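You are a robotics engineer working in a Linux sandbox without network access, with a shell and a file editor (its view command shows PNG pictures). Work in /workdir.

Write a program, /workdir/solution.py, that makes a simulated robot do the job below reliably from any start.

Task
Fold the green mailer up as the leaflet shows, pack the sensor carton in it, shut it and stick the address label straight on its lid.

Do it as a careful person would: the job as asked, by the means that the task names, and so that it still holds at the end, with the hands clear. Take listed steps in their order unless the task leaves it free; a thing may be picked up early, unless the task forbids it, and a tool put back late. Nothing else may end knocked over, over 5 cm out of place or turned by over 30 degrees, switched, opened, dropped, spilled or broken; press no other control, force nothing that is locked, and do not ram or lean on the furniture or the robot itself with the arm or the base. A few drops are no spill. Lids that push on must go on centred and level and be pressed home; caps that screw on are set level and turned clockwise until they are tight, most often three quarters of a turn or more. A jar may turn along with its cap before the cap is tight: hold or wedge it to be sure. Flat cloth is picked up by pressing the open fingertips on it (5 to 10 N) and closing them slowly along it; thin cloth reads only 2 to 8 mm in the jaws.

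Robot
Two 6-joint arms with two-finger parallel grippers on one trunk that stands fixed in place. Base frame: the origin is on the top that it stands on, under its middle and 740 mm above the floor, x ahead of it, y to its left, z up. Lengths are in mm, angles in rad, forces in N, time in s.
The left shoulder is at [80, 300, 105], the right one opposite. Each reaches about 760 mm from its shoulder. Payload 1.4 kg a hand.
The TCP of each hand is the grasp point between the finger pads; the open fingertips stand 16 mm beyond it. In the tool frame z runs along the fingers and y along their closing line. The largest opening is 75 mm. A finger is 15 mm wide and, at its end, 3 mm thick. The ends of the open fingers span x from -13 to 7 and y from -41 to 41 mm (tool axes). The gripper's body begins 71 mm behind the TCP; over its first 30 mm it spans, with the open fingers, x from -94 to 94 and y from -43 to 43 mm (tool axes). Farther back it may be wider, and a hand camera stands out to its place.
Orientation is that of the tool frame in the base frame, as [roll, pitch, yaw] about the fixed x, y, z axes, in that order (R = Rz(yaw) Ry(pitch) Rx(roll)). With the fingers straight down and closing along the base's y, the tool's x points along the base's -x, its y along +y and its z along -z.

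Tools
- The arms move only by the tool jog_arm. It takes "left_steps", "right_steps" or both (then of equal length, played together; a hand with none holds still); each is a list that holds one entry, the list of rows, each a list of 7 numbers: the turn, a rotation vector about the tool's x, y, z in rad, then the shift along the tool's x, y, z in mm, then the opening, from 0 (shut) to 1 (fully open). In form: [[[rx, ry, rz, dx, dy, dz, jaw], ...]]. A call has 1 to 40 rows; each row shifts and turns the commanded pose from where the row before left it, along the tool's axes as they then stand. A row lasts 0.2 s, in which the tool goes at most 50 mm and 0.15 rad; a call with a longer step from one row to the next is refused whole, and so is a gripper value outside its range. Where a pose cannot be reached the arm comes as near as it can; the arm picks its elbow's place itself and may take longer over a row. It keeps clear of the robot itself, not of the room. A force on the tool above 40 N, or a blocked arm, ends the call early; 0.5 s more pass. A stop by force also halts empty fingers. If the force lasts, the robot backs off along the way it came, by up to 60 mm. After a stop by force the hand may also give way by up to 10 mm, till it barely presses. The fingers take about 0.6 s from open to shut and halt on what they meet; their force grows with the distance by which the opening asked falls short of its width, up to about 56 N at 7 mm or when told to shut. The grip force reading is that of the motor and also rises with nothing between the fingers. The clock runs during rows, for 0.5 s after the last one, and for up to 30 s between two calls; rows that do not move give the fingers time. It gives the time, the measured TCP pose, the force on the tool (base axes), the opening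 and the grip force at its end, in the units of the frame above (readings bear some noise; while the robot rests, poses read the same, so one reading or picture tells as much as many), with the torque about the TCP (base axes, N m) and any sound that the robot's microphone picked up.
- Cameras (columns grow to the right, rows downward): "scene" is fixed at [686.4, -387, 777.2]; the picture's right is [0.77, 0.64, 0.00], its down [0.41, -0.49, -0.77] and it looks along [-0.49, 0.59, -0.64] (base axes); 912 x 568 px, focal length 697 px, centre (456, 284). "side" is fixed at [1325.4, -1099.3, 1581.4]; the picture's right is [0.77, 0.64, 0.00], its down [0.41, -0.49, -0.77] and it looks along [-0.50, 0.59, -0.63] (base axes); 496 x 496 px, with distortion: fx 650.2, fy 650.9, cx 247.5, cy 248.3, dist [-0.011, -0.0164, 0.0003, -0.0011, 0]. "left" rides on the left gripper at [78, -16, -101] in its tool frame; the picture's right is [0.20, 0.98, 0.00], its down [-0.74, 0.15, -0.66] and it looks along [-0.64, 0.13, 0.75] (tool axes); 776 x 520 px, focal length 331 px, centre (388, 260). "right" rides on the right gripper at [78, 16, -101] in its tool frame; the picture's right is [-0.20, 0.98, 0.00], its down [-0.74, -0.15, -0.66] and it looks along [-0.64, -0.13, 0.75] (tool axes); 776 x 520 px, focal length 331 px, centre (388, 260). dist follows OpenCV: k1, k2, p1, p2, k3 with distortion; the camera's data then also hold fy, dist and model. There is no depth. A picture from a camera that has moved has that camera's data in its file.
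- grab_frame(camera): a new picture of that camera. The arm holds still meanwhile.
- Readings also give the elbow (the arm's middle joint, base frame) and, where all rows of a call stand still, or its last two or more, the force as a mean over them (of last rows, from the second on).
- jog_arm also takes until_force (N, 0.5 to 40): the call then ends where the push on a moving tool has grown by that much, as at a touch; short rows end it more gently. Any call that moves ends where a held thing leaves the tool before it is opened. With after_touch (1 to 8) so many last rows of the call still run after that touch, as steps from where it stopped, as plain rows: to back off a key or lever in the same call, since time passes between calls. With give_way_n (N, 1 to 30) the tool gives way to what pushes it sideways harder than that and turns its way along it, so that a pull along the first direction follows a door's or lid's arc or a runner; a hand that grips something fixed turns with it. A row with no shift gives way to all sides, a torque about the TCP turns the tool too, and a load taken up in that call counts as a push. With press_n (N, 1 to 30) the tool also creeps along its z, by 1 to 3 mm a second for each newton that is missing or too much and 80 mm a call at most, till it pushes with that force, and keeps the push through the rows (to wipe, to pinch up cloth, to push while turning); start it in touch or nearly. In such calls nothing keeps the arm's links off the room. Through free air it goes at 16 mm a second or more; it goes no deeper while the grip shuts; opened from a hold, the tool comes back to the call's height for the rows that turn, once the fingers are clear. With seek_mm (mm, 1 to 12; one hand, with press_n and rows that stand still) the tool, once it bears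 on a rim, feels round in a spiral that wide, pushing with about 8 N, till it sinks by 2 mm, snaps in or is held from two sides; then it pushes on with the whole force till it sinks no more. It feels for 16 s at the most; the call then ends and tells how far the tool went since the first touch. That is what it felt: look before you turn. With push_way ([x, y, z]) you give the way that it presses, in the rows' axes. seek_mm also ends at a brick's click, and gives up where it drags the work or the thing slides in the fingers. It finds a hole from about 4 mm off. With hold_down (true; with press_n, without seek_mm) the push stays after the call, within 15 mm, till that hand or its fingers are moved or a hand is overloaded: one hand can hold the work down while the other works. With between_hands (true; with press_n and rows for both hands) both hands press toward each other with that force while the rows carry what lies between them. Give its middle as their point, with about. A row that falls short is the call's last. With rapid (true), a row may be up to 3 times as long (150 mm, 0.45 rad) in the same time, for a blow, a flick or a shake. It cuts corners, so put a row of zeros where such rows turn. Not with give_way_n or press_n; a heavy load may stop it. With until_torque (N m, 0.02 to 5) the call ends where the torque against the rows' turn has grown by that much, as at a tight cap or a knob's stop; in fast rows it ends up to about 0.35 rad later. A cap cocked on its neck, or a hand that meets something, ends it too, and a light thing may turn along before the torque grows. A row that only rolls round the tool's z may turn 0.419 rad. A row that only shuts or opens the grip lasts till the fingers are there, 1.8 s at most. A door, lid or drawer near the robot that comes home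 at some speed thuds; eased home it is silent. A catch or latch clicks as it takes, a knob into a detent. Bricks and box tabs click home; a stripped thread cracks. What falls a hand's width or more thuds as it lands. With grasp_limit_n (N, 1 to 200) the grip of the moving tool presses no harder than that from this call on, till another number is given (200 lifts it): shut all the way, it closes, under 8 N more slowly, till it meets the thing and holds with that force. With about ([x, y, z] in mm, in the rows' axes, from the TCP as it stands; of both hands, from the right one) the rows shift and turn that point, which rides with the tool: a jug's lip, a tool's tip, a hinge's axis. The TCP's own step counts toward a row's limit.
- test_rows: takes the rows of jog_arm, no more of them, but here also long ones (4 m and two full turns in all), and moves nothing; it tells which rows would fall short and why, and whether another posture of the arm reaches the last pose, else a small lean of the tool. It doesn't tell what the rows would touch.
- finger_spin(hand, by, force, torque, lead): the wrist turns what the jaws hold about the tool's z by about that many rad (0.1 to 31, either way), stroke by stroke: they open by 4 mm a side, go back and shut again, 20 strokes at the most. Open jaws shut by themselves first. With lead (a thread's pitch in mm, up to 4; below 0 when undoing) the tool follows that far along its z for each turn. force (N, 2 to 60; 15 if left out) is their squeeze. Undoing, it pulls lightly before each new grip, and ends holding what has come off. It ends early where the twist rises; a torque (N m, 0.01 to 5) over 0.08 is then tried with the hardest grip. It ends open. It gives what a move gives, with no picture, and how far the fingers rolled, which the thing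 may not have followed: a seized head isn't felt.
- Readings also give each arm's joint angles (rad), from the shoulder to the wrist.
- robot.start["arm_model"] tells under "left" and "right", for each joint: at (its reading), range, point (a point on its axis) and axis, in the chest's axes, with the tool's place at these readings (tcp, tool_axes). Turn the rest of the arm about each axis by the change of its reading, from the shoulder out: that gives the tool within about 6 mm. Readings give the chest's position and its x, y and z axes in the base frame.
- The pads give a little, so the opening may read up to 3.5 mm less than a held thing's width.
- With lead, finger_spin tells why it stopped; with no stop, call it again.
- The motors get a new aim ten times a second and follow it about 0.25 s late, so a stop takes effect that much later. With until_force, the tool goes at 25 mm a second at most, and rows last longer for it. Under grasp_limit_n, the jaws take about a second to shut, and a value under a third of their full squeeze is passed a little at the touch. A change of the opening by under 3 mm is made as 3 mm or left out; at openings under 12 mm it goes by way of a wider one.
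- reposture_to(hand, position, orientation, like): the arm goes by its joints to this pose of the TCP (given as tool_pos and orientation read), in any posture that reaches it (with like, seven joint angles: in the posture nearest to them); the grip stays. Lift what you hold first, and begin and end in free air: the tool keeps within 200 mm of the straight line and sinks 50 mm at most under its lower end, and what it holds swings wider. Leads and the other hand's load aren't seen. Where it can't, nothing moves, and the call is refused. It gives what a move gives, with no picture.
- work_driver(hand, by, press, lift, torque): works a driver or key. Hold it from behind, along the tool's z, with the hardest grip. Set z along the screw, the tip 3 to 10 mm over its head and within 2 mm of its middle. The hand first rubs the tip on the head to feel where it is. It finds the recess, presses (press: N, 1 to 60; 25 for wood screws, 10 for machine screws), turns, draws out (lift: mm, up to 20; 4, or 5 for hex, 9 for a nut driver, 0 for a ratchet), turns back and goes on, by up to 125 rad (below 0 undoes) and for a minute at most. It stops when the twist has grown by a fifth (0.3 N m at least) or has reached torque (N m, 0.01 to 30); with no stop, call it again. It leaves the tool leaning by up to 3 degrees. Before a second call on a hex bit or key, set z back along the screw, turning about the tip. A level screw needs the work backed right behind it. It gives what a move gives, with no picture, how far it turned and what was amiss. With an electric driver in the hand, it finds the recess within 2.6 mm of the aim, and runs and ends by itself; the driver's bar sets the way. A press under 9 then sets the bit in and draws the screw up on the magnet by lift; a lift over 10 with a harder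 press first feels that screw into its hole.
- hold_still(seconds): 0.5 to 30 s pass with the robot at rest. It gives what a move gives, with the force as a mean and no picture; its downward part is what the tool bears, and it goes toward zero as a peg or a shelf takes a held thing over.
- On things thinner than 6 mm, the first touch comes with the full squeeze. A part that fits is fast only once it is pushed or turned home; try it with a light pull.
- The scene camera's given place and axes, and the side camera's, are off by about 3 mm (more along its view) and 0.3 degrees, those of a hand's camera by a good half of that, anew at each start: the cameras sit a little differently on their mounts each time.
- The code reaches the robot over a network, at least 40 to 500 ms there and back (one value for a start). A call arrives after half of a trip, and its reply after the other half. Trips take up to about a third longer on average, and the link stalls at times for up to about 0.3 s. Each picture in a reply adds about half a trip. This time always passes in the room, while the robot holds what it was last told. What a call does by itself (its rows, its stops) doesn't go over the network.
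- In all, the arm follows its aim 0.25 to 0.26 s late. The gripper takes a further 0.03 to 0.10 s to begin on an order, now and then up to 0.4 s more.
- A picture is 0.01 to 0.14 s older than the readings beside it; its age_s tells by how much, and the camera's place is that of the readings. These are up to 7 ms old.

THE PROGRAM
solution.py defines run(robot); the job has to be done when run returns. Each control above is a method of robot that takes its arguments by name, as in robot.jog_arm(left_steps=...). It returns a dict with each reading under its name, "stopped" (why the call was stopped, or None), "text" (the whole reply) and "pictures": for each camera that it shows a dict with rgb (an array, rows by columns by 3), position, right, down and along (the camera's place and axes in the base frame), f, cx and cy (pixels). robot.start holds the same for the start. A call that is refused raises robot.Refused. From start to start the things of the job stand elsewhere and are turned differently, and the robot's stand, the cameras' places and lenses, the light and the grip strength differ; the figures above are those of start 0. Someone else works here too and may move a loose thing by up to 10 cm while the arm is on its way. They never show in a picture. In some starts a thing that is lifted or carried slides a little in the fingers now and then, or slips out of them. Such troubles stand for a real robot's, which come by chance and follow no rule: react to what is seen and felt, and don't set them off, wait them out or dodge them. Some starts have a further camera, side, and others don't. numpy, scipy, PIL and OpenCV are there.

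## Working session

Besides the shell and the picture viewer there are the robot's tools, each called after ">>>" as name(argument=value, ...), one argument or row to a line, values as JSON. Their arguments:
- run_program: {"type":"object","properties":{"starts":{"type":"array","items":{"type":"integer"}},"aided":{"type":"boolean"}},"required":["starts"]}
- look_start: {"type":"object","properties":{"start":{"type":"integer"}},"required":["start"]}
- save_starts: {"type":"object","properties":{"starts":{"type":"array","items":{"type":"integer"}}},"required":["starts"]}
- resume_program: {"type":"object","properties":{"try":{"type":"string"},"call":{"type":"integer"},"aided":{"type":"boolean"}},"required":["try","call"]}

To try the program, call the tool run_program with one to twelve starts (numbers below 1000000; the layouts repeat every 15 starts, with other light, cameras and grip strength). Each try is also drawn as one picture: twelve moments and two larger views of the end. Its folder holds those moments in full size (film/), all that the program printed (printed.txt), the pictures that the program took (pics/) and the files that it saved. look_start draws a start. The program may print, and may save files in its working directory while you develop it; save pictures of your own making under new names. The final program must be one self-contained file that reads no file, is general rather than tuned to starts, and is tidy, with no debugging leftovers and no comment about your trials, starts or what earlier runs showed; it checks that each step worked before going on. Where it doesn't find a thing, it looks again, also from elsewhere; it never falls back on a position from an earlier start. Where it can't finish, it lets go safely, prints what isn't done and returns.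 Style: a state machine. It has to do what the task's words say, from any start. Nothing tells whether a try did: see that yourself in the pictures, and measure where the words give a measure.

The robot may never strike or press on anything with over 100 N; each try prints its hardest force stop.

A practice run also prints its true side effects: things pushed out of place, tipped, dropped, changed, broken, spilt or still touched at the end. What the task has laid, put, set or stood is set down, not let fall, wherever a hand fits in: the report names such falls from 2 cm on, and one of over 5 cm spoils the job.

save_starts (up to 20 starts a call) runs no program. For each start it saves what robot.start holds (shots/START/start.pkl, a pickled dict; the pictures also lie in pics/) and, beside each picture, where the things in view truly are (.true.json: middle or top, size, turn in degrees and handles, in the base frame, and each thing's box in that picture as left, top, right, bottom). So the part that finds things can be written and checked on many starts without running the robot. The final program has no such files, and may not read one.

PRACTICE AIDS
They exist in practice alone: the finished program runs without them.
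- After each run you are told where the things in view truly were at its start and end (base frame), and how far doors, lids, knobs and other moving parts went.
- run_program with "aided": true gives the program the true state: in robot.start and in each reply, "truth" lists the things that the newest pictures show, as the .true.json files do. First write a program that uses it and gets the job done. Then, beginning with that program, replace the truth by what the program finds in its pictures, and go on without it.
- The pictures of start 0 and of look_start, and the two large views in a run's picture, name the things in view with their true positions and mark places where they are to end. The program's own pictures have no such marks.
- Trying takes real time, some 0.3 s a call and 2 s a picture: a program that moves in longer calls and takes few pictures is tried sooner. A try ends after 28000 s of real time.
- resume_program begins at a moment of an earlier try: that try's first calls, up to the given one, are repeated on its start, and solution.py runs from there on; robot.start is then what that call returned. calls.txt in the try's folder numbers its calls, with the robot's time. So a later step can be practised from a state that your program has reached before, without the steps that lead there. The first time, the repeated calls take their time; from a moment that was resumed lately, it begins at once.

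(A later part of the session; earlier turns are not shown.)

```bash
cd /workdir; cat src/d_fold.py; cat dev/h.py dev/dj.py dev/dry.py dev/mont.py
```

```text
from c_motion import *
from itertools import islice, product
from functools import lru_cache, partial


# ---------------------------------------------------------------- working the card

WORK_PLACE = vec(300, 70, -180)  # x, y and turn of the mailer while it is folded
KEEPS = 0.6                      # share of a fold that stays after it has been held for some seconds
CREASE_STIFFNESS = 0.031         # N mm for each degree and mm of a crease


@lru_cache(maxsize=500)
def frames_at(x, y, yaw, *angles):
    return panel_frames(frame((x, y, 0), rot(Z, yaw)), dict(zip(CREASES, angles)))


class Folder(Cell):
    """Ways to lift, grip, drag and fold the mailer's panels."""

    def posed(self, folds=(), place=None):
        """The panels' frames with some creases, or the mailer's place, changed."""
        folds = dict(folds)
        return frames_at(*(self.tracker["base"] if place is None else place),
                         *(folds.get(name, self.tracker.angle(name)) for name in CREASES))

    def expect(self, folds=(), sigma=6.0, shift=3.0, place=None):
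        """Tell the tracker what a move should have done."""
        for name, angle in dict(folds).items():
            self.tracker.reset(name, angle, sigma)
        if place is not None:
            self.tracker["base"][:] = place
        self.tracker.loosen("base", [shift, shift, shift / 2])

    def look(self, *cameras):
        matches = [self.tracker.update(self.view(camera), 3) for camera in cameras]
        return {name: sum(match[name] for match in matches) for name in PANELS}

    def calibrate(self, hand, count):
        """Look at the mailer from several sides, so that the tracker learns the arm's errors."""
        random, obstacles = np.random.default_rng(0), Obstacles(self, hand, other=self.where(opposite(hand)))
        eye, gaze = vec(78, -16 if hand == LEFT else 16, -101), vec(-0.64, 0.13 if hand == LEFT else -0.13, 0.75)
        poses, used = [], [self.joints(hand)]
        for _ in range(1500):
            first, tilt, second = random.random(3) * (360, 50, 360)
            R = rot(Z, first) @ rot(Y, 180 + tilt) @ rot(Z, second)
            target = apply(self.tracker.base(), random.uniform((-60, -50, 0), (30, 50, 0)))
            pose = placed(target - R @ gaze * random.uniform(190, 290), R, eye)
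            if (R @ gaze)[2] < -0.55 and len(poses) < 40:
                q = self.arms[hand].solve(pose)
                if self.arms[hand].margin(q) > 0.15 and obstacles.room(q, 0) > 35:
                    poses.append((pose, q))
        for index in range(count if poses else 0):
            gaps = [min(np.linalg.norm((q - old) * (1, 1, 1, 1, 1, 0.6)) for old in used) for _, q in poses]
            pose, q = poses[np.argmax(gaps) if index else np.argmin(gaps)]
            used.append(q)
            self.travel(hand, pose)
            self.look(hand)

    def approach(self, what, steps_of, options, cameras=()):
        """Choose a plan, go to its first step and look from there."""
        hand, details = self.choose(what, steps_of, options)
        first = next(iter(steps_of(*details)))
        self.park(opposite(hand))
        self.travel(hand, first.pose, first.gap)
        self.look(hand, *cameras)
        return hand, details

    # A flat panel is lifted by one fingertip pressing behind its crease and the other on its cut edge.

    def pinch_steps(self, name, edge, swing, flip, gap=68.0):
        panel, frames = PANELS[name], self.posed()
        outward, axis = (frames["base"][:3, :3] @ v for v in (panel.outward, panel.axis))
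        R = rot(axis, -2.3) @ attitude(-Z, flip * axis)
        side = np.sign(R[:, 1] @ outward)
        press = apply(frames["base"], (*edge, CARD)) - outward * (gap + 1.5)

        def step(height, opening, force, turned=0.0, outer_share=0.0):
            inner = TIP - side * (opening / 2 + 1.5) * Y
            pose = placed(press + height * Z, rot(axis, turned) @ R, inner)
            return Step(pose, opening, -force * Z, inner + side * opening * outer_share * Y,
                        axis * 3 * turned, frames, [name])

        return [step(45, 75, 0), step(5, 75, 0), step(0, 75, 22, 0, 0.25), step(0, gap, 22, 0, 0.15)] + [
            step(0, gap, 22, turned) for turned in np.linspace(0, swing, 7)[1:]] + [step(45, 75, 0, swing)]

    def pinch_up(self, name, edges):
        options = [(swing / 2, hand, (edge, swing, flip))
                   for swing, hand, edge, flip in product((45, 38, 31), HANDS, edges, SIDES)]
        hand, details = self.approach("lift a panel", partial(self.pinch_steps, name), options)
        steps = self.pinch_steps(name, *details)
        self.move(hand, steps[:2], 20)
        self.move(hand, steps[2:3], 8)
        self.trace("pressed", hand)
        steps[3].gap = 0
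        self.move(hand, steps[3:4], 20, grasp_limit_n=11)
        self.trace("pinched", hand)
        steps = self.pinch_steps(name, *details)
        for step in steps[4:-1]:
            step.gap = 0
        self.move(hand, steps[4:-1], 10)
        self.trace("swung", hand)
        self.wait(4)
        self.set_gap(hand, 75, grasp_limit_n=200)
        self.move(hand, steps[-1:], 20)
        return hand, details[1]

    # A raised panel is gripped by its faces; the fingers may come steeper than it stands.

    def grip_step(self, name, grip, frames, gap=0.0, back=0.0, **load):
        spot, lean, flip = grip
        panel = PANELS[name]
        along, closing = panel.axis * sin(lean) - panel.outward * cos(lean), flip * Z
        R = np.array([cross(closing, along), closing, along]).T
        pose = frames[name] @ placed(vec(*spot, CARD / 2) + panel.outward * back, R, TIP)
        return Step(pose, gap, frames=frames, touch=[name], **load)

    def scoop_steps(self, name, grip, length, steep):
        """From clear of the panel's edge to a grip that has bent it up to the angle `steep`."""
        panel, rest = PANELS[name], self.tracker.angle(name)
        depth = length - panel.outward @ (vec(*grip[0], 0) - panel.crease)
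        edge = vec(*grip[0], 0) + panel.outward * depth
        final = self.posed({name: steep})
        for angle, slack, back in [(rest, 12, depth + 12), (rest, 12, 0)] + [
                (rest + (steep - rest) * t, 6 * (1 - t), 0) for t in (0, 0.25, 0.5, 0.75, 1)]:
            frames = self.posed({name: angle})
            gap = depth * np.tan(np.radians(steep - angle)) + CARD / cos(steep - angle) + slack
            step = self.grip_step(name, grip, final, gap, back)
            shift = apply(frames[name], edge) - apply(final[name], edge)
            step.pose[:3, 3] += shift + final[name][:3, 2] * (gap - CARD - slack) / 2
            step.frames = frames
            yield step

    def scoop(self, hand, name, grip, length, steep):
        steps = list(self.scoop_steps(name, grip, length, steep))
        self.move(hand, steps[:2], 12)
        self.trace("around", hand)
        for step in steps[3:]:
            step.pose[2, 3] -= 3
        steps[-1].gap = 0
        self.move(hand, steps[2:], 4)
        self.trace("gripped", hand)
        self.expect({name: steep}, 3, 6)
        return 1 < self.gap(hand) < 5.5

    def let_go(self, hand, name, grip, length):
        """Open the grip on a panel that stands about where it rests, and draw off."""
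        depth = length - PANELS[name].outward @ (vec(*grip[0], 0) - PANELS[name].crease)
        frames = self.posed()
        self.move(hand, [self.grip_step(name, grip, frames, 22), self.grip_step(name, grip, frames, 22, depth + 14)])

    def drag_way(self, goal):
        """Places that lead the mailer to the goal, turning it clockwise, clear of the other things."""
        start = self.tracker["base"].copy()
        outline = apply(inv(self.tracker.base()), np.vstack([apply(T, PANELS[name].cloud[::4])
                                                             for name, T in self.posed({"front": 90}).items()]))
        things = np.vstack([*self.things.values(), BALL * 55])[:, :2]
        things = cKDTree(things)
        turn = goal[2] - start[2]
        count = int(max(abs(turn) / 14, np.linalg.norm(goal[:2] - start[:2]) / 30)) + 1
        way = [start]
        for left in range(count, 0, -1):
            plain = way[-1] + (goal - way[-1]) / left
            turned = (outline @ rot(Z, plain[2]).T)[:, :2]

            def cost(place):
                room = things.query(turned + place[:2], distance_upper_bound=60)[0].min()
                return (np.linalg.norm(place - plain) + 4 * max(0, 30 - room)
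                        + 4 * max(0, place[0] + turned[:, 0].mean() - 362))

            way.append(min(plain + cuboid(range(-30, 31, 10), range(-30, 31, 10), [0]), key=cost)
                       if left > 1 else goal)
        return way

    def front_grips(self, depth):
        return [((HALF_DEPTH + WALL - depth, v), lean, flip)
                for v, lean, flip in product((0, -55, 55), range(-40, 41, 10), SIDES)]

    def drag(self, goal):
        """Grip the front wall and take the mailer toward the goal, as far as one grip allows."""
        way, rest = self.drag_way(goal), self.tracker.angle("front")
        upright = max(rest, 88)
        stages = [self.posed({"front": upright}, place) for place in way]
        settled = max(rest, 0.55 * upright)

        def steps_of(grip, steep, end):
            yield from islice(self.scoop_steps("front", grip, WALL, steep), 2)
            yield self.grip_step("front", grip, stages[end], 40, 36)
            yield from (self.grip_step("front", grip, frames) for frames in stages[end::-2])

        options = [(3 * end - extra / 8, hand, (grip, rest + extra, end)) for end, extra, hand, grip
                   in product(range(len(way) - 1, 0, -2), (0, 20, 34, 47), HANDS, self.front_grips(22))
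                   if rest + extra <= max(rest, 85)]
        hand, (grip, steep, end) = self.approach("drag the mailer", steps_of, options)
        self.trace("drag %s %s of %d" % (grip, (steep, end), len(way) - 1), hand)
        if not self.scoop(hand, "front", grip, WALL, steep):
            return
        raising = [self.posed({"front": angle}) for angle in np.linspace(steep, upright, 4)[1:]]
        self.move(hand, [self.grip_step("front", grip, frames) for frames in raising + stages[1:end + 1]], 16)
        self.trace("dragged", hand)
        self.move(hand, [self.grip_step("front", grip, stages[end], 40 if rest < 75 else 20),
                         self.grip_step("front", grip, stages[end], 40 if rest < 75 else 20, 36)])
        self.expect({"front": settled}, 6, 8, way[end])
        self.look("scene", hand)

    def fold_front(self, top):
        rest = self.tracker.angle("front")
        settled = max(rest, KEEPS * top)

        def sweep(grip, angles):
            return [self.grip_step("front", grip, self.posed({"front": angle}), force=-4 * Z) for angle in angles]

        def steps_of(grip, steep):
            yield from islice(self.scoop_steps("front", grip, WALL, steep), 2)
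            yield from sweep(grip, (100, top))

        options = [(-extra / 8, hand, (grip, rest + extra))
                   for extra, hand, grip in product((0, 12, 24), HANDS, self.front_grips(28))]
        hand, (grip, steep) = self.approach("fold the front wall", steps_of, options)
        self.trace("fold %s %s" % (grip, steep), hand)
        if not self.scoop(hand, "front", grip, WALL, steep):
            return
        self.move(hand, sweep(grip, np.linspace(steep, top, 8)[1:]))
        self.trace("over", hand)
        self.wait(9)
        self.move(hand, sweep(grip, np.linspace(top, settled, 6)[1:]))
        self.expect({"front": settled}, 4, 6)
        self.let_go(hand, "front", grip, WALL)
        self.look("scene", hand)
"""development harness: logging proxy, checkpoints, truth"""
import sys,os,pickle,glob,json,time
sys.path.insert(0,'/workdir/src')
from c_motion import *
np.set_printoptions(precision=1,suppress=True,linewidth=200)
TN={'front wall':'front','back wall':'back','lid':'lid','tuck flap':'tuck'}
for s_,w in ((1,'right'),(-1,'left')):
    TN.update({w+' front ear':('front ear',s_),w+' back ear':('back ear',s_),w+' outer wall':('outer',s_),w+' wall top':('top',s_),w+' inner wall':('inner',s_),w+' wing':('wing',s_)})
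def ab(n): return n[:2].upper() if isinstance(n,str) else ''.join(w[0] for w in n[0].split())+'+-'[n[1]<0]
class Proxy:
    def __init__(s,robot,model=None,calls=0):
        s.robot=robot; s.start=dict(robot.start); s.calls=calls; s.log=[]; s.truth={}; s.Refused=getattr(robot,'Refused',Exception); s.r=s.start; s.dry=getattr(robot,'dry',False) is True; s.tag=''
        if model: s.start['arm_model']=model
        s.note(s.start)
    def note(s,r):
        for t in r.get('truth') or []: s.truth[t['name'].replace('green mailer','').strip()]=t
    def __getattr__(s,n):
        def f(**a):
            r=getattr(s.robot,n)(**a); s.calls+=1; s.note(r)
            if n=='grab_frame': s.log.append(dict(tag=s.tag,cam=a['camera'],pic=r['pictures'][a['camera']],r={k:v for k,v in s.r.items() if k not in('pictures','text')},truth=list(s.truth.values()),call=s.calls))
            elif n!='test_rows':
                s.r=r; x=[l for l in r['text'].split('\n') if l and not l.startswith(('t:','left_','right_','chest','left joints','right joints'))]
                if x or r['stopped']: print('  TEXT',s.calls,r['stopped'],[l[:160] for l in x if l!=r['stopped']])
            return r
        return f
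    def save(s):
        if not s.dry: pickle.dump(s.log,open('log.pkl','wb'))
    def angles(s): return {TN[n]:t['now'] for n,t in s.truth.items() if n in TN}
    def base(s): t=s.truth['']; return vec(t['centre'][0],t['centre'][1],(t['yaw']-90+180)%360-180)
    def ang(s,*tag):
        print(*tag,' '.join(f"{ab(n)}={a:.0f}" for n,a in s.angles().items() if abs(a)>1.5),'|',s.base(),s.truth['']['tilt'],'c%d'%s.calls,flush=True)
def adopt(c):
    """put the truth into the tracker"""
    p=c.robot; t=c.tracker
    if p.dry and getattr(c,'adopted',0): return
    c.adopted=1; b=p.base(); d=b-t['base']; d[2]=(d[2]+180)%360-180
    if abs(d[2])>90: b[2]+=180; d[2]=(d[2]+360)%360-180
    if np.abs(d).max()>1.5: t.reset('base',b,[1,1,.6])
    for n,a in p.angles().items(): t.reset(n,a,1 if abs(a)>1 else .2)
def see(c,*cams,tag=''):
    c.robot.tag=tag
    for cam in cams:
        v=c.view(cam)
        if not c.robot.dry: m=sum(c.tracker.update(v,3).values()); c.robot.log[-1]['tracker']=(c.tracker.x.copy(),c.tracker.P.copy()); print('  see',cam[0],m,end='')
    print()
def checkpoint(c,name):
    p=c.robot
    if p.dry: return
    d={k:v for k,v in c.__dict__.items() if k not in('robot','readings','arms','tracker')}
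    pickle.dump(dict(d=d,x=c.tracker.x,P=c.tracker.P,calls=p.calls,model=p.start['arm_model'],truth=p.truth,r={k:v for k,v in c.readings.items() if k!='pictures'}),open(f'ck_{name}.pkl','wb')); print('CHECKPOINT',name,p.calls)
def begin(robot,ck=None,start=None,calls=0,cls=None):
    cls=cls or Cell
    if ck:
        k=pickle.load(open(glob.glob('/workdir/runs/%s*/ck_%s.pkl'%ck)[0],'rb'))
        if getattr(robot,'dry',0) is True: robot.load(k['r'],k['model'],k['d']['aim'])
        p=Proxy(robot,k['model'],k['calls']); p.truth={**k['truth'],**({} if p.dry else p.truth)}; p.start={**k['r'],**p.start}; p.r=p.start
        c=cls(p); c.__dict__.update(k['d']); c.tracker.x,c.tracker.P=k['x'],k['P']; return c,p
    p=Proxy(robot,pickle.load(open(f'/workdir/shots/{start%15}/start.pkl','rb'))['arm_model'] if start is not None else None,calls); return cls(p),p
def show(c,h,tag='',pt=TIP):
    T=inv(c.tracker.base())@c.pose(h); print(' ',tag,h[0],apply(T,pt),'z',T[:3,2].round(2).tolist(),'F',vec(*c.readings[h+'_contact_force']),'gap',c.gap(h),'grip',c.readings[h+'_gripper_force'])
from h import *
import d_fold
def block(lo,hi,step=12):
    g=cuboid(*[np.linspace(a,b,int((b-a)/step)+2) for a,b in zip(lo,hi)])
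    return g[(np.isclose(g,lo)|np.isclose(g,hi))[:,:2].any(1)|np.isclose(g[:,2],hi[2])]
class Dev:
    verbose=True
    def trace(s,tag,h=None):
        if h: T=inv(s.tracker.base())@s.pose(h); print(f"  {tag} {h[0]} {apply(T,TIP)} F{vec(*s.readings[h+'_contact_force']).round()} gap {s.gap(h):.1f}/{s.readings[h+'_gripper_force']:.0f}",end=' ')
        else: print(' ',tag,end=' ')
        if s.robot.dry: print()
        else: s.robot.ang()
    def look(s,*cams):
        p=s.robot
        if p.dry: return {n:vec(30,30) for n in PANELS}
        k=len(p.log); before=(s.tracker.x.copy(),s.tracker.P.copy()); m=super().look(*cams); p.log[k]['before']=before
        if s.verbose:
            e={n:s.tracker.angle(n)-a for n,a in p.angles().items()}; d=s.tracker['base']-p.base(); d[2]=(d[2]+180)%360-180
            print('   look',k,''.join(c[0] for c in cams),sum(m.values()).astype(int),'err',d,*[f'{ab(n)}{x:+.0f}' for n,x in e.items() if abs(x)>1.8],*[f'[{ab(n)}={s.tracker.angle(n):.0f}]' for n in CREASES if n not in e and abs(s.tracker.angle(n))>2])
        return m
    def truth_things(s):
        t=s.robot.truth; a,b=t['sensor carton'],t['address label']
        s.things['carton']=apply(frame(vec(*a['centre'])*(1,1,0),rot(Z,a['yaw']-90)),block((-58,-28,0),(58,28,32)))
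        s.things['dispenser']=apply(frame(vec(*b['centre'])*(1,1,0),rot(Z,b['yaw']-90)),block((-98,-57,0),(20,57,75)))
class J(Dev,d_fold.Folder): pass
"""python3 dry.py [run prefix|sN] : runs exp.run on a kinematic stand-in"""
from h import *
import mont,io,contextlib
class Fake:
    dry=True
    def __init__(s,st,r={},truth=None):
        s.st=st; s.truth=truth; s.load({**st,**r},st['arm_model'])
    def load(s,r,model,aim=None):
        s.start={**r,'arm_model':model,'truth':s.truth}; s.r=dict(s.start); s.k={h:Arm(s.start,h) for h in HANDS}; s.T=dict(aim) if aim else {h:read_pose(s.r,h) for h in HANDS}; s.rows=0
    def test_rows(s,**a): return {'text':''}
    def hold_still(s,**a): return dict(s.r,text='',stopped=None)
    def jog_arm(s,**a):
        s.r=dict(s.r,text='',stopped=None,truth=None); s.rows+=3+max(len(v[0]) for k,v in a.items() if 'steps' in k)
        for h in HANDS:
            q=read_joints(s.r,h)
            for r in a.get(h+'_steps',[[]])[0]:
                assert np.linalg.norm(r[:3])<.15 and np.linalg.norm(r[3:6])<50
                s.T[h]=s.T[h]@frame(r[3:6],rotv(r[:3])); q1=s.k[h].solve(s.T[h]); m=s.k[h].margin(q1); q=q if q1 is None else q1; s.r[h+'_finger_gap']=max(2.4,75*r[6])
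                if m<-.03: print('  DRY short',h,q.round(2).tolist())
            s.r[h+'_tool_pos']=s.T[h][:3,3]; s.r[h+'_orientation']=Rotation.from_matrix(s.T[h][:3,:3]).as_euler('xyz'); s.r[h+'_joint angles']=np.insert(q,2,0)
        return s.r
    def grab_frame(s,camera): return {'pictures':{camera:s.st['pictures'][camera]}}
def fake(a):
    if a.startswith('s'):
        n=int(a[1:]); r={}; truth=json.load(open(glob.glob(f'/workdir/shots/{n}/pics/*scene*.true.json')[0]))
    else: l=mont.load(a)[-1]; r,truth=l['r'],l['truth']; n=int(glob.glob(f'/workdir/runs/{a}*')[0].split('start')[1])%15
    return Fake(pickle.load(open(f'/workdir/shots/{n}/start.pkl','rb')),r,truth['things'] if isinstance(truth,dict) else truth)
if __name__=='__main__':
    import exp
    f=fake(sys.argv[1] if len(sys.argv)>1 else 's8'); t0=time.time(); exp.run(f); print('dry ok, robot s',f.rows*.2,'cpu',round(time.time()-t0,1))
import sys,pickle,cv2,numpy as np,glob
def mont(ims,cols,w,out,tags=None):
    T=[]
    for i,im in enumerate(ims):
        h=int(w*520/776); s=min(w/im.shape[1],h/im.shape[0]); t=np.zeros((h,w,3),np.uint8)
        r=cv2.resize(im,None,fx=s,fy=s,interpolation=cv2.INTER_AREA if s<1 else cv2.INTER_CUBIC); t[:r.shape[0],:r.shape[1]]=r[:h,:w]
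        cv2.putText(t,str(tags[i] if tags else i),(4,16),0,.55,(0,255,255),1,cv2.LINE_AA); T.append(t)
    while len(T)%cols: T.append(T[0]*0)
    cv2.imwrite(out,np.vstack([np.hstack(T[i:i+cols]) for i in range(0,len(T),cols)]))
def last(k=-1): return sorted(glob.glob('/workdir/runs/*'))[k]
def load(d=None):
    d=d or last()
    if not d.startswith('/'): d=glob.glob(f'/workdir/runs/{d}*')[0]
    return pickle.load(open(d+'/log.pkl','rb'))
if __name__=='__main__':
    a=sys.argv[1:]; L=load(a[0] if a and a[0]!='-' else None)
    cols=int(a[1]) if len(a)>1 else 3; w=int(a[2]) if len(a)>2 else 500
    idx=eval(a[3]) if len(a)>3 else range(len(L))
    mont([np.ascontiguousarray(L[i]['pic']['rgb'][...,::-1]) for i in idx],cols,w,'/workdir/v/m.png',[f"{i} {L[i]['tag']}" for i in idx])
```

>>> run_program(
  starts=[8,1],
  aided=true,
)

```text
start 8: the program crashed; ended at 68 s after 28 calls; force stops 1, the hardest at 40 N; side effects: none; picture: runs/021_start8/film.png
truly, at the start (base frame, mm): green mailer middle [192.0, 220.0, 2.0], turned 81.0 degrees; sensor carton middle [122.0, -114.0, 16.0], turned 89.0 degrees; green mailer inside top [188.0, 221.0, 3.0], turned 81.0 degrees; address label middle [130.0, 556.0, 75.0], turned 89.0 degrees; green mailer right front ear middle [292.0, 316.0, 2.0], turned to -0.0 degrees (shut 90.0, open 0.0); green mailer front wall middle [276.0, 207.0, 2.0], turned to 0.0 degrees (shut 90.0, open 0.0); green mailer right outer wall middle [210.0, 337.0, 2.0], turned to -0.0 degrees (shut 90.0, open 0.0); green mailer right wall top middle [214.0, 369.0, 2.0], turned to 0.0 degrees (shut 90.0, open 0.0); green mailer right inner wall middle [219.0, 400.0, 2.0], turned to 0.0 degrees (shut 90.0, open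 0.0); green mailer left front ear middle [258.0, 99.0, 2.0], turned to -0.0 degrees (shut 90.0, open 0.0); green mailer right back ear middle [125.0, 342.0, 2.0], turned to 0.0 degrees (shut 90.0, open 0.0); green mailer left outer wall middle [174.0, 104.0, 2.0], turned to -0.0 degrees (shut 90.0, open 0.0); green mailer back wall middle [107.0, 233.0, 2.0], turned to -0.0 degrees (shut 90.0, open 0.0); green mailer left wall top middle [169.0, 72.0, 2.0], turned to 0.0 degrees (shut 90.0, open 0.0); green mailer left inner wall middle [164.0, 41.0, 2.0], turned to 0.0 degrees (shut 90.0, open 0.0); green mailer left back ear middle [92.0, 125.0, 2.0], turned to 0.0 degrees (shut 90.0, open 0.0)
truly, at the end (base frame, mm): green mailer middle [190.0, 220.0, 2.0], turned 81.0 degrees; sensor carton middle [122.0, -114.0, 16.0], turned 89.0 degrees; green mailer inside top [186.0, 221.0, 3.0], turned 81.0 degrees; address label middle [130.0, 556.0, 75.0], turned 89.0 degrees; green mailer front wall middle [274.0, 207.0, 5.0], turned to 7.3 degrees (shut 90.0, open 0.0); green mailer left front ear middle [256.0, 98.0, 5.0], turned to 0.0 degrees (shut 90.0, open 0.0); green mailer left outer wall middle [172.0, 104.0, 2.0], turned to 0.2 degrees (shut 90.0, open 0.0); green mailer left wall top middle [167.0, 72.0, 2.0], turned to -0.0 degrees (shut 90.0, open 0.0); green mailer left inner wall middle [162.0, 41.0, 2.0], turned to -0.0 degrees (shut 90.0, open 0.0); green mailer right front ear middle [290.0, 315.0, 5.0], turned to 0.0 degrees (shut 90.0, open 0.0); green mailer left back ear middle [90.0, 125.0, 2.0], turned to 0.2 degrees (shut 90.0, open 0.0); green mailer back wall middle [105.0, 233.0, 2.0], turned to 0.0 degrees (shut 90.0, open 0.0); green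 mailer right outer wall middle [208.0, 336.0, 2.0], turned to 0.2 degrees (shut 90.0, open 0.0); green mailer right wall top middle [214.0, 368.0, 2.0], turned to -0.0 degrees (shut 90.0, open 0.0); green mailer right back ear middle [124.0, 342.0, 2.0], turned to 0.0 degrees (shut 90.0, open 0.0); green mailer right inner wall middle [219.0, 399.0, 2.0], turned to -0.0 degrees (shut 90.0, open 0.0)
truly, parts that move: green mailer right front ear turns from 90 (shut) to 0 (open) degrees: -0 at the start, -0 to -0 on the way, 0 at the end; green mailer front wall turns from 90 (shut) to 0 (open) degrees: 0 at the start, 0 to 7.3 on the way, 7.3 at the end; green mailer right outer wall turns from 90 (shut) to 0 (open) degrees: -0 at the start, -0 to 0.2 on the way, 0.2 at the end; green mailer right wall top turns from 90 (shut) to 0 (open) degrees: 0 at the start, 0 to 0 on the way, -0 at the end; green mailer right inner wall turns from 90 (shut) to 0 (open) degrees: 0 at the start, 0 to 0 on the way, -0 at the end; green mailer left front ear turns from 90 (shut) to 0 (open) degrees: -0 at the start, -0 to -0 on the way, 0 at the end; green mailer right back ear turns from 90 (shut) to 0 (open) degrees: 0 at the start, 0 to 0 on the way, 0 at the end; green mailer left outer wall turns from 90 (shut) to 0 (open) degrees: -0 at the start, -0 to 0.4 on the way, 0.2 at the end
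CHECKPOINT cal 17
   look 8 l [96 96] err [-0.4  1.3  0.4]
  pressed l [ 83.5 -57.4  -0.6] F[-0. -1. 20.] gap 74.0/0  | [192. 220.  -9.] 0 c21
  pinched l [ 81.7 -57.   -0.2] F[ 1. -2. 21.] gap 66.8/14  | [193. 220.  -9.] 0 c22
  TEXT 23 stopped in row 9 (left hand): the force on the tool passed its limit at 40 N (the readings are from after the stop); the commanded pose is now the measured one ['stops so far: 1, the hardest at 40 N']
  swung l [ 77.5 -55.1  13.6] F[0. 1. 0.] gap 61.2/0 FR=7 | [191. 220.  -9.] 0 c23
  TEXT 24 None ['stops so far: 1, the hardest at 40 N']
  TEXT 25 None ['stops so far: 1, the hardest at 40 N']
  TEXT 26 None ['stops so far: 1, the hardest at 40 N']
   look 9 sl [311 324] err [-0.7  1.6  0.1]
  lifted FR=7 | [190. 220.  -9.] 0 c28
CHECKPOINT lift 28
Traceback (most recent call last):
  File "solution.py", line 3, in run
    def run(robot): exp.run(robot)
                    ~~~~~~~^^^^^^^
  File "/workdir/dev/exp.py", line 5, in run
    try: go(c,p)
         ~~^^^^^
  File "/workdir/dev/exp.py", line 15, in go
    c.drag(WORK_PLACE); c.trace('after drag')
    ~~~~~~^^^^^^^^^^^^
  File "/workdir/src/d_fold.py", line 194, in drag
    hand, (grip, steep, end) = self.approach("drag the mailer", steps_of, options)
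                               ~~~~~~~~~~~~~^^^^^^^^^^^^^^^^^^^^^^^^^^^^^^^^^^^^^^
  File "/workdir/src/d_fold.py", line 62, in approach
    hand, details = self.choose(what, steps_of, options)
                    ~~~~~~~~~~~^^^^^^^^^^^^^^^^^^^^^^^^^
  File "/workdir/src/c_motion.py", line 180, in choose
    raise Failed("found no room to " + what)
c_motion.Failed: found no room to drag the mailer

start 1: the program crashed; ended at 108 s after 37 calls; force stops 0; side effects: none; picture: runs/021_start1/film.png
truly, at the start (base frame, mm): green mailer middle [199.0, 242.0, 2.0], turned 103.0 degrees; sensor carton middle [136.0, -116.0, 16.0], turned 91.0 degrees; green mailer inside top [195.0, 241.0, 3.0], turned 103.0 degrees; address label middle [124.0, 554.0, 75.0], turned 91.0 degrees; green mailer front wall middle [282.0, 262.0, 2.0], turned to 0.0 degrees (shut 90.0, open 0.0); green mailer right front ear middle [256.0, 368.0, 2.0], turned to -0.0 degrees (shut 90.0, open 0.0); green mailer left front ear middle [307.0, 154.0, 2.0], turned to -0.0 degrees (shut 90.0, open 0.0); green mailer right outer wall middle [172.0, 356.0, 2.0], turned to -0.0 degrees (shut 90.0, open 0.0); green mailer left outer wall middle [226.0, 127.0, 2.0], turned to -0.0 degrees (shut 90.0, open 0.0); green mailer right wall top middle [164.0, 388.0, 2.0], turned to 0.0 degrees (shut 90.0, open 0.0); green mailer left wall top middle [234.0, 96.0, 2.0], turned to 0.0 degrees (shut 90.0, open 0.0); green mailer right inner wall middle [157.0, 418.0, 2.0], turned to 0.0 degrees (shut 90.0, open 0.0); green mailer left inner wall middle [241.0, 65.0, 2.0], turned to 0.0 degrees (shut 90.0, open 0.0); green mailer back wall middle [116.0, 222.0, 2.0], turned to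 -0.0 degrees (shut 90.0, open 0.0); green mailer right back ear middle [92.0, 329.0, 2.0], turned to 0.0 degrees (shut 90.0, open 0.0); green mailer left back ear middle [143.0, 115.0, 2.0], turned to 0.0 degrees (shut 90.0, open 0.0)
truly, at the end (base frame, mm): green mailer middle [167.0, 236.0, 2.0], turned 101.0 degrees; sensor carton middle [136.0, -116.0, 16.0], turned 91.0 degrees; green mailer inside top [163.0, 236.0, 3.0], turned 101.0 degrees; address label middle [124.0, 554.0, 75.0], turned 91.0 degrees; green mailer front wall middle [250.0, 253.0, 7.0], turned to 10.8 degrees (shut 90.0, open 0.0); green mailer right front ear middle [228.0, 360.0, 7.0], turned to -0.0 degrees (shut 90.0, open 0.0); green mailer left front ear middle [270.0, 145.0, 7.0], turned to 0.0 degrees (shut 90.0, open 0.0); green mailer right outer wall middle [145.0, 352.0, 2.0], turned to 0.0 degrees (shut 90.0, open 0.0); green mailer left outer wall middle [190.0, 121.0, 2.0], turned to 0.0 degrees (shut 90.0, open 0.0); green mailer back wall middle [83.0, 220.0, 2.0], turned to 0.1 degrees (shut 90.0, open 0.0); green mailer right wall top middle [139.0, 384.0, 2.0], turned to -0.0 degrees (shut 90.0, open 0.0); green mailer left wall top middle [196.0, 89.0, 2.0], turned to -0.0 degrees (shut 90.0, open 0.0); green mailer right back ear middle [64.0, 328.0, 2.0], turned to 0.2 degrees (shut 90.0, open 0.0); green mailer left back ear middle [106.0, 113.0, 2.0], turned to 0.1 degrees (shut 90.0, open 0.0); green mailer right inner wall middle [133.0, 415.0, 2.0], turned to -0.0 degrees (shut 90.0, open 0.0); green mailer left inner wall middle [202.0, 58.0, 2.0], turned to -0.0 degrees (shut 90.0, open 0.0)
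truly, parts that move: green mailer front wall turns from 90 (shut) to 0 (open) degrees: 0 at the start, 0 to 22 on the way, 10.8 at the end; green mailer right front ear turns from 90 (shut) to 0 (open) degrees: -0 at the start, -0 to -0 on the way, -0 at the end; green mailer left front ear turns from 90 (shut) to 0 (open) degrees: -0 at the start, -0 to -0 on the way, 0 at the end; green mailer right outer wall turns from 90 (shut) to 0 (open) degrees: -0 at the start, -0 to 0.2 on the way, 0 at the end; green mailer left outer wall turns from 90 (shut) to 0 (open) degrees: -0 at the start, -0 to 0.6 on the way, 0 at the end; green mailer right wall top turns from 90 (shut) to 0 (open) degrees: 0 at the start, 0 to 0 on the way, -0 at the end; green mailer left wall top turns from 90 (shut) to 0 (open) degrees: 0 at the start, 0 to 0 on the way, -0 at the end; green mailer right inner wall turns from 90 (shut) to 0 (open) degrees: 0 at the start, 0 to 0 on the way, -0 at the end
 l [ 98 100] err [-3.8 -0.4  0.2]
  pressed l [ 84.6 -57.2  -0.4] F[-2. -0. 20.] gap 75.0/0  | [199. 242.  13.] 0 c21
  pinched l [ 82.1 -57.1  -0.1] F[ 1. -1. 21.] gap 67.6/6  | [200. 242.  13.] 0 c22
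  swung l [ 63.  -56.6  12. ] F[ 1. -1. 11.] gap 32.2/0 FR=9 | [200. 242.  13.] 0 c23
   look 9 sl [251 263] err [-4.1 -0.   0.1]
  lifted FR=9 | [188. 245.  13.] 0 c28
CHECKPOINT lift 28
   look 11 l [91 96] err [-3.9  0.   0.2]
  drag ((92.5, -55), 20, -1) (np.float64(55.66359141423146), 6) of 14 l [108.3 -55.2  27.4] F[-2.  1. -1.] gap 39.7/0 FR=9 | [188. 245.  13.] 0 c30
  around l [101.3 -54.6  14.5] F[ 5.  2. 12.] gap 39.4/0 FR=9 | [188. 245.  13.] 0 c31
  gripped l [ 84.  -55.2  26.7] F[3. 0. 0.] gap 6.2/21 FR=22 BA=2 | [168. 241.  12.] 2 c32
  after drag FR=22 BA=2 | [168. 241.  12.] 2 c32
   look 12 l [67 69] err [-1.7  1.5  0.3] FR+45
  drag ((92.5, 0), 10, 1) (np.float64(75.66359141423146), 14) of 14 l [108.3   3.9  64.3] F[-0.  0. -1.] gap 23.2/0 FR=11 | [167. 236.  11.] 0 c35
  around l [78.9 -0.4 29.7] F[1. 0. 2.] gap 23.2/0 FR=11 | [167. 236.  11.] 0 c36
  gripped l [67.4  0.  33.6] F[0. 0. 0.] gap 0.0/46 FR=11 | [167. 236.  11.] 0 c37
  after drag FR=11 | [167. 236.  11.] 0 c37
Traceback (most recent call last):
  File "solution.py", line 3, in run
    def run(robot): exp.run(robot)
                    ~~~~~~~^^^^^^^
  File "/workdir/dev/exp.py", line 5, in run
    try: go(c,p)
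         ~~^^^^^
  File "/workdir/dev/exp.py", line 15, in go
    c.drag(WORK_PLACE); c.trace('after drag')
    ~~~~~~^^^^^^^^^^^^
  File "/workdir/src/d_fold.py", line 194, in drag
    hand, (grip, steep, end) = self.approach("drag the mailer", steps_of, options)
                               ~~~~~~~~~~~~~^^^^^^^^^^^^^^^^^^^^^^^^^^^^^^^^^^^^^^
  File "/workdir/src/d_fold.py", line 65, in approach
    self.travel(hand, first.pose, first.gap)
    ~~~~~~~~~~~^^^^^^^^^^^^^^^^^^^^^^^^^^^^^
  File "/workdir/src/c_motion.py", line 236, in travel
    way = [start] + obstacles.route(start, goal, max(gap, self.gap(hand)))
                    ~~~~~~~~~~~~~~~^^^^^^^^^^^^^^^^^^^^^^^^^^^^^^^^^^^^^^^
  File "/workdir/src/c_motion.py", line 114, in route
    raise Failed("found no free way for the %s arm" % self.hand)
c_motion.Failed: found no free way for the left arm
```

```bash
cd /workdir; ls runs; ls runs/021_start8; cat runs/021_start8/calls.txt | tail -14 | cut -c1-250; for r in runs/01[5-9]* runs/020*; do echo == $r; head -30 $r/printed.txt | cut -c1-200; done
```

```text
002_start0
003_start12
004_start7
005_start7
006_start10
007_start8
008_start10
008_start14
009_start8
010_start8
011_start8
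012_start8
013_start8
014_start8
015_start8
016_start8
017_start8
018_start8
019_start8
020_start8
021_start1
021_start8
calls.txt
ck_cal.pkl
ck_lift.pkl
film
film.png
log.pkl
pics
printed.txt
solution.py
15 45.9 s grab_frame
16 51.2 s jog_arm
17 51.3 s grab_frame
18 54.5 s jog_arm
19 54.6 s grab_frame
20 56.1 s jog_arm
21 57.7 s jog_arm
22 58.6 s jog_arm
23 61.0 s jog_arm
24 65.6 s hold_still
25 66.6 s jog_arm
26 67.8 s jog_arm
27 67.8 s grab_frame
28 68.0 s grab_frame
== runs/015_start8
corr left 117 0.37 [-1.3  3.2 -0.7] [-0.2 -0.1 -3.1]
above [ 45.9 -40.3  11.7] [121.1 -40.3   9. ] [ 0.2 -0.3  0.1] 75.2 0.2   | base [192.0, 220.0, 2.0] 81.0 0
down [ 46.7 -42.7   0.4] [121.5 -42.5  -2.3] [-3.7  0.3 21.9] 74.8 0.0   | base [192.0, 220.0, 2.0] 81.0 0
shut [ 51.6 -43.    0.3] [116.4 -42.9  -2.2] [-0.1 -0.4 22.2] 64.8 11.0   | base [194.0, 220.0, 2.0] 81.0 0
a8 [ 50.4 -43.8   0.9] [114.3 -43.8   9. ] [ 0.6 -0.5 22.7] 64.4 9.0  FW=11 | base [194.0, 220.0, 2.0] 81.0 0
a20 [ 48.1 -42.7  -0.2] [108.4 -42.6  19.8] [ 1.1 -0.7 23.4] 63.6 7.7  FW=25 | base [194.0, 220.0, 2.0] 81.0 0
a32 [ 47.  -41.5  -1.9] [100.5 -41.6  28.6] [ 1.1  0.4 20.4] 61.6 7.6  FW=38 | base [194.0, 220.0, 2.0] 81.0 0
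open [ 46.6 -41.6  -2.1] [109.5 -41.6  36.1] [ 1.9  0.2 21.9] 73.6 0.0  FW=14 | base [194.0, 220.0, 2.0] 81.0 0
back [ 46. -40.  17.] [119.3 -40.5   4.7] [-0.6  0.1  0.2] 74.4 0.1  FW=14 | base [194.0, 220.0, 2.0] 81.0 0
low [ 46.6 -39.8  14.5] [119.8 -40.2   1.6] [-0.7  1.2 -0.1] 74.4 0.1  FW=14 | base [194.0, 220.0, 2.0] 81.0 0
scoop [ 53.4 -40.3  13.1] [112.2 -40.8   2.9] [-0.2 -0.2  0.4] 59.6 0.2  FW=14 | base [194.0, 220.0, 2.0] 81.0 0
scoop [ 61.4 -40.4  14.6] [105.6 -40.7   7.3] [0.5 0.3 0.1] 44.8 0.3  FW=14 | base [188.0, 222.0, 3.0] 81.0 1
scoop [ 68.  -42.3  18.5] [ 97.3 -42.8  14.3] [ 2.2  0.3 -0.3] 29.6 0.1  FW=15 BW=1 | base [181.0, 222.0, 5.0] 81.0 2
scoop [ 67.4 -42.1  24.8] [ 87.2 -42.3  21.9] [ 1.8 -0.9 -1.2] 20.0 0.2  FW=19 BW=2 | base [172.0, 224.0, 7.0] 81.0 3
scoop [ 64.8 -41.3  31.5] [ 77.9 -41.5  29.5] [ 1.7 -0.7  0.4] 13.2 6.1  FW=28 BW=3 | base [167.0, 226.0, 6.0] 81.0 3
scoop [ 59.  -40.8  38.6] [ 66.5 -40.9  37.4] [1.8 0.  1.2] 7.6 32.9  FW=43 BW=2 | base [165.0, 227.0, 4.0] 80.0 2
over [ 55.3 -41.8  38.5] [ 62.9 -41.9  38.5] [ 1.8 -1.1  6.2] 7.6 32.3  FW=54 | base [165.0, 227.0, 2.0] 80.0 0
over [ 45.3 -42.4  43.9] [ 52.9 -42.4  46.4] [-0.8 -0.6 12.5] 8.0 35.5  FW=67 | base [165.0, 227.0, 2.0] 80.0 0
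open [ 13.4 -37.5  22.6] [ 64.  -38.   36.1] [-0.3 -0.1  0.1] 52.4 0.0  FW=31 | base [160.0, 227.0, 2.0] 80.0 0
wait FW=31 | base [160.0, 227.0, 2.0] 80.0 0
wait FW=31 | base [160.0, 227.0, 2.0] 80.0 0
== runs/016_start8
low [ 85.1 -40.9  10.5] [ 0.7 -0.6  0.5] 75.2 0.0  FW=31 | base [160.0, 227.0, 2.0] 80.0 0
scoop [ 84.1 -40.8   8.5] [ 0.5 -0.3  0.7] 55.2 0.0  FW=31 | base [160.0, 227.0, 2.0] 80.0 0
scoop [ 82.6 -41.8  10.2] [0.4 0.3 0.7] 40.0 0.5  FW=31 | base [160.0, 227.0, 2.0] 80.0 0
scoop [ 83.4 -42.1  14.9] [ 1.7 -0.7  0.6] 28.0 0.4  FW=39 | base [155.0, 227.0, 2.0] 80.0 0
  TEXT ['stopped in row 1 (left hand): the held thing left the tool; the commanded pose is now the measured one']
STOP stopped in row 1 (left hand): the held thing left the tool; the commanded pose is now the measured one
scoop [ 79.5 -42.9  23.7] [-0.4  0.4  0.3] 17.2 7.8  FW=54 | base [153.0, 229.0, 2.0] 80.0 0
scoop [ 65.9 -42.4  30.2] [ 0.9 -0.3  6.4] 6.4 8.5  FW=74 | base [153.0, 229.0, 2.0] 80.0 0
vertical [ 63.6 -42.5  31.1] [ 0.2 -0.1  6.2] 6.4 8.9  FW=79 | base [153.0, 229.0, 2.0] 80.0 0
dragged [ 65.9 -41.4  31.6] [-3.   2.5  1.5] 6.4 7.7  FW=78 | base [291.0, 82.0, 2.0] 88.0 0
open [ 89.2 -43.5  24.5] [-1.6  0.1 -0.3] 74.8 0.2  FW=41 | base [279.0, 80.0, 2.0] 86.0 0
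up [122.8 -41.7  70.4] [-2.1  2.2  0. ] 74.8 0.1  FW=41 | base [279.0, 80.0, 2.0] 86.0 0
== runs/017_start8
UNREACH left [0.4 0.8 0.9 1.6 1.5 0.3] -0.05577725021372082
Traceback (most recent call last):
  File "solution.py", line 3, in run
    def run(robot): exp.run(robot)
                    ~~~~~~~^^^^^^^
  File "/workdir/dev/exp.py", line 12, in run
    b.jgo(L,B@tip((125,v0,70),RL,lead),jaw=0); CL=corr(b,L,B)
    ~~~~~^^^^^^^^^^^^^^^^^^^^^^^^^^^^^^^^^^^^
  File "/workdir/dev/lib.py", line 96, in jgo
    def jgo(s,h,T,jaw=None): return s.play({h:s.jrows(h,T,jaw)})
                                    ~~~~~~^^^^^^^^^^^^^^^^^^^^^^
  File "/workdir/dev/lib.py", line 65, in play
    if m<0.01: s.save(); raise RuntimeError(f'unreachable {h} {T[:3,3]} {np.round(q,2).tolist()} {m}')
                         ^^^^^^^^^^^^^^^^^^^^^^^^^^^^^^^^^^^^^^^^^^^^^^^^^^^^^^^^^^^^^^^^^^^^^^^^^^^^^
RuntimeError: unreachable left [402.7  61.5  86. ] [0.66, 0.82, 0.83, 1.53, 1.56, -0.57] 0.00671447181274476
== runs/018_start8
corr left 60 0.45 [  3.6 -30.9  -1.9] [-15.5  -6.3  -5.7]
corr right 118 0.41 [-4.7  3.2  3.1] [ 1.5 -0.7 -0.7]
hold t=73.9 r p=[249.3  22.9  16.9] cmd-p=[-24.3 -48.  -46.3] dR=[-11.8   5.8  -0.7] F=[-0.4 -0.8 18.7] gap=0.0
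 FW=41 | base [279.0, 80.0, 2.0] 86.0 0
start [107.8  59.2  27.5] [-1.8 -0.5  0.9]  FW=41 | base [279.0, 80.0, 2.0] 86.0 0
90 [70.  48.4 44.8] [ 3.3  0.7 -0.6]  FW=77 RFE=1 | base [266.0, 87.0, 2.0] 95.0 0
110 [64.9 46.9 38.3] [4.6 0.5 0.6]  FW=79 RFE=1 | base [263.0, 88.0, 2.0] 97.0 0
free [115.   33.5  35.4] [-2.3 -1.   0.1]  FW=43 RFE=1 | base [263.0, 88.0, 2.0] 97.0 0
130 [64.8 46.2 26.6] [ 4.8  0.6 -0.6]  FW=73 RFE=1 | base [259.0, 89.0, 2.0] 99.0 0
free [106.6  32.2  40.9] [-0.4  0.4 -0.4]  FW=43 RFE=1 | base [259.0, 89.0, 2.0] 99.0 0
130 [64.6 43.3 27.2] [5.  0.2 0. ]  FW=70 RFE=1 | base [258.0, 90.0, 2.0] 100.0 0
held [66.  42.3 26.1] [ 3.3  0.7 -0.3]  FW=70 RFE=1 | base [257.0, 90.0, 2.0] 101.0 0
free [109.6  26.6  42.5] [-1.  -0.3  0. ]  FW=43 RFE=1 | base [257.0, 90.0, 2.0] 101.0 0
== runs/019_start8
FR=41 | [279.  80.  -4.] 0 c42








  in r [72.1  0.6 19. ] z [-0.55, 0.68, -0.48] F [2.2 1.2 0.1] gap 14.0 grip 0.2
FR=38 | [273.  80.  -4.] 0 c60
  shut r [69.4 -1.1 18.6] z [-0.56, 0.67, -0.48] F [-1.8 -0.7  0.7] gap 2.4 grip 54.1
FR=43 | [269.  77.  -3.] 0 c61
  100 r [46.8 -2.2 21.8] z [0.1, 0.67, -0.74] F [-3.4 -2.6  9.5] gap 2.4 grip 54.1
top FR=100 | [274.  82.  -3.] 0 c62

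free FR=50 | [277.  85.  -3.] 0 c65
  120 r [43.7  3.  14.6] z [0.39, 0.56, -0.73] F [ 0.  -0.2  4.9] gap 2.0 grip 53.8
top FR=120 | [279.  94.  -3.] 0 c68

free FR=61 | [275.  91.  -4.] 0 c71
  135 r [41.7  2.7 12.4] z [0.63, 0.39, -0.67] F [-0.4 -0.4  3.7] gap 2.4 grip 54.6
top FR=135 | [282.  96.  -4.] 0 c74

free FR=73 | [274.  94.  -4.] 0 c77
  135 r [42.7  2.  17.3] z [0.68, 0.26, -0.69] F [-1.   1.9  3.8] gap 2.4 grip 54.0
top FR=136 | [287.  97.  -4.] 0 c80
held FR=136 fe-=-2 fe+=-2 | [287.  97.  -4.] 0 c81

free FR=83 | [285.  96.  -4.] 0 c84
== runs/020_start8
FR=41 | [279.  80.  -4.] 0 c43
  see l [109. 109.]
  see l [163. 166.]
  see l [180. 197.]
  see r [221. 223.]
  see r [191. 194.]
  see r [147. 160.]
  see r [154. 155.]
CHECKPOINT cal 58
  see r [ 78. 108.]
  in r [72.1  0.3 17.5] z [-0.56, 0.68, -0.47] F [-0.3  0.7  0.5] gap 14.0 grip 0.0
FR=41 | [279.  80.  -4.] 0 c61
  shut r [70.9 -0.4 16.3] z [-0.56, 0.67, -0.48] F [0.2 0.  0.7] gap 2.4 grip 53.8
FR=41 | [278.  80.  -4.] 0 c62
  100 r [50.6 -1.5 23.6] z [0.11, 0.67, -0.73] F [-1.3 -1.4  6.3] gap 2.4 grip 54.0
top FR=99 | [279.  81.  -4.] 0 c63
free FR=48 | [282.  84.  -4.] 0 c65
  100 r [52.4  1.3 23.8] z [0.13, 0.55, -0.82] F [-0.4  0.6  3.3] gap 2.4 grip 54.3
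top FR=100 | [283.  86.  -3.] 0 c68
held FR=100 | [284.  86.  -3.] 0 c69
free FR=56 | [287.  89.  -3.] 0 c71
  100 r [52.9 -1.9 20.1] z [0.14, 0.54, -0.83] F [0.3 1.2 8.3] gap 2.0 grip 53.6
top FR=100 | [287.  89.  -3.] 0 c74
held FR=100 | [288.  89.  -3.] 0 c75
free FR=58 | [288.  90.  -3.] 0 c77
  100 r [55.6 -2.5 14.6] z [0.14, 0.54, -0.83] F [ 0.7 -0.2  5. ] gap 2.0 grip 53.9
top FR=100 | [291.  91.  -3.] 0 c80
held FR=100 | [291.  91.  -3.] 0 c81
free FR=58 | [294.  93.  -2.] 0 c83
  100 r [51.8 -2.5 21.4] z [0.14, 0.54, -0.83] F [ 0.2 -0.8  8.3] gap 2.0 grip 54.3
```

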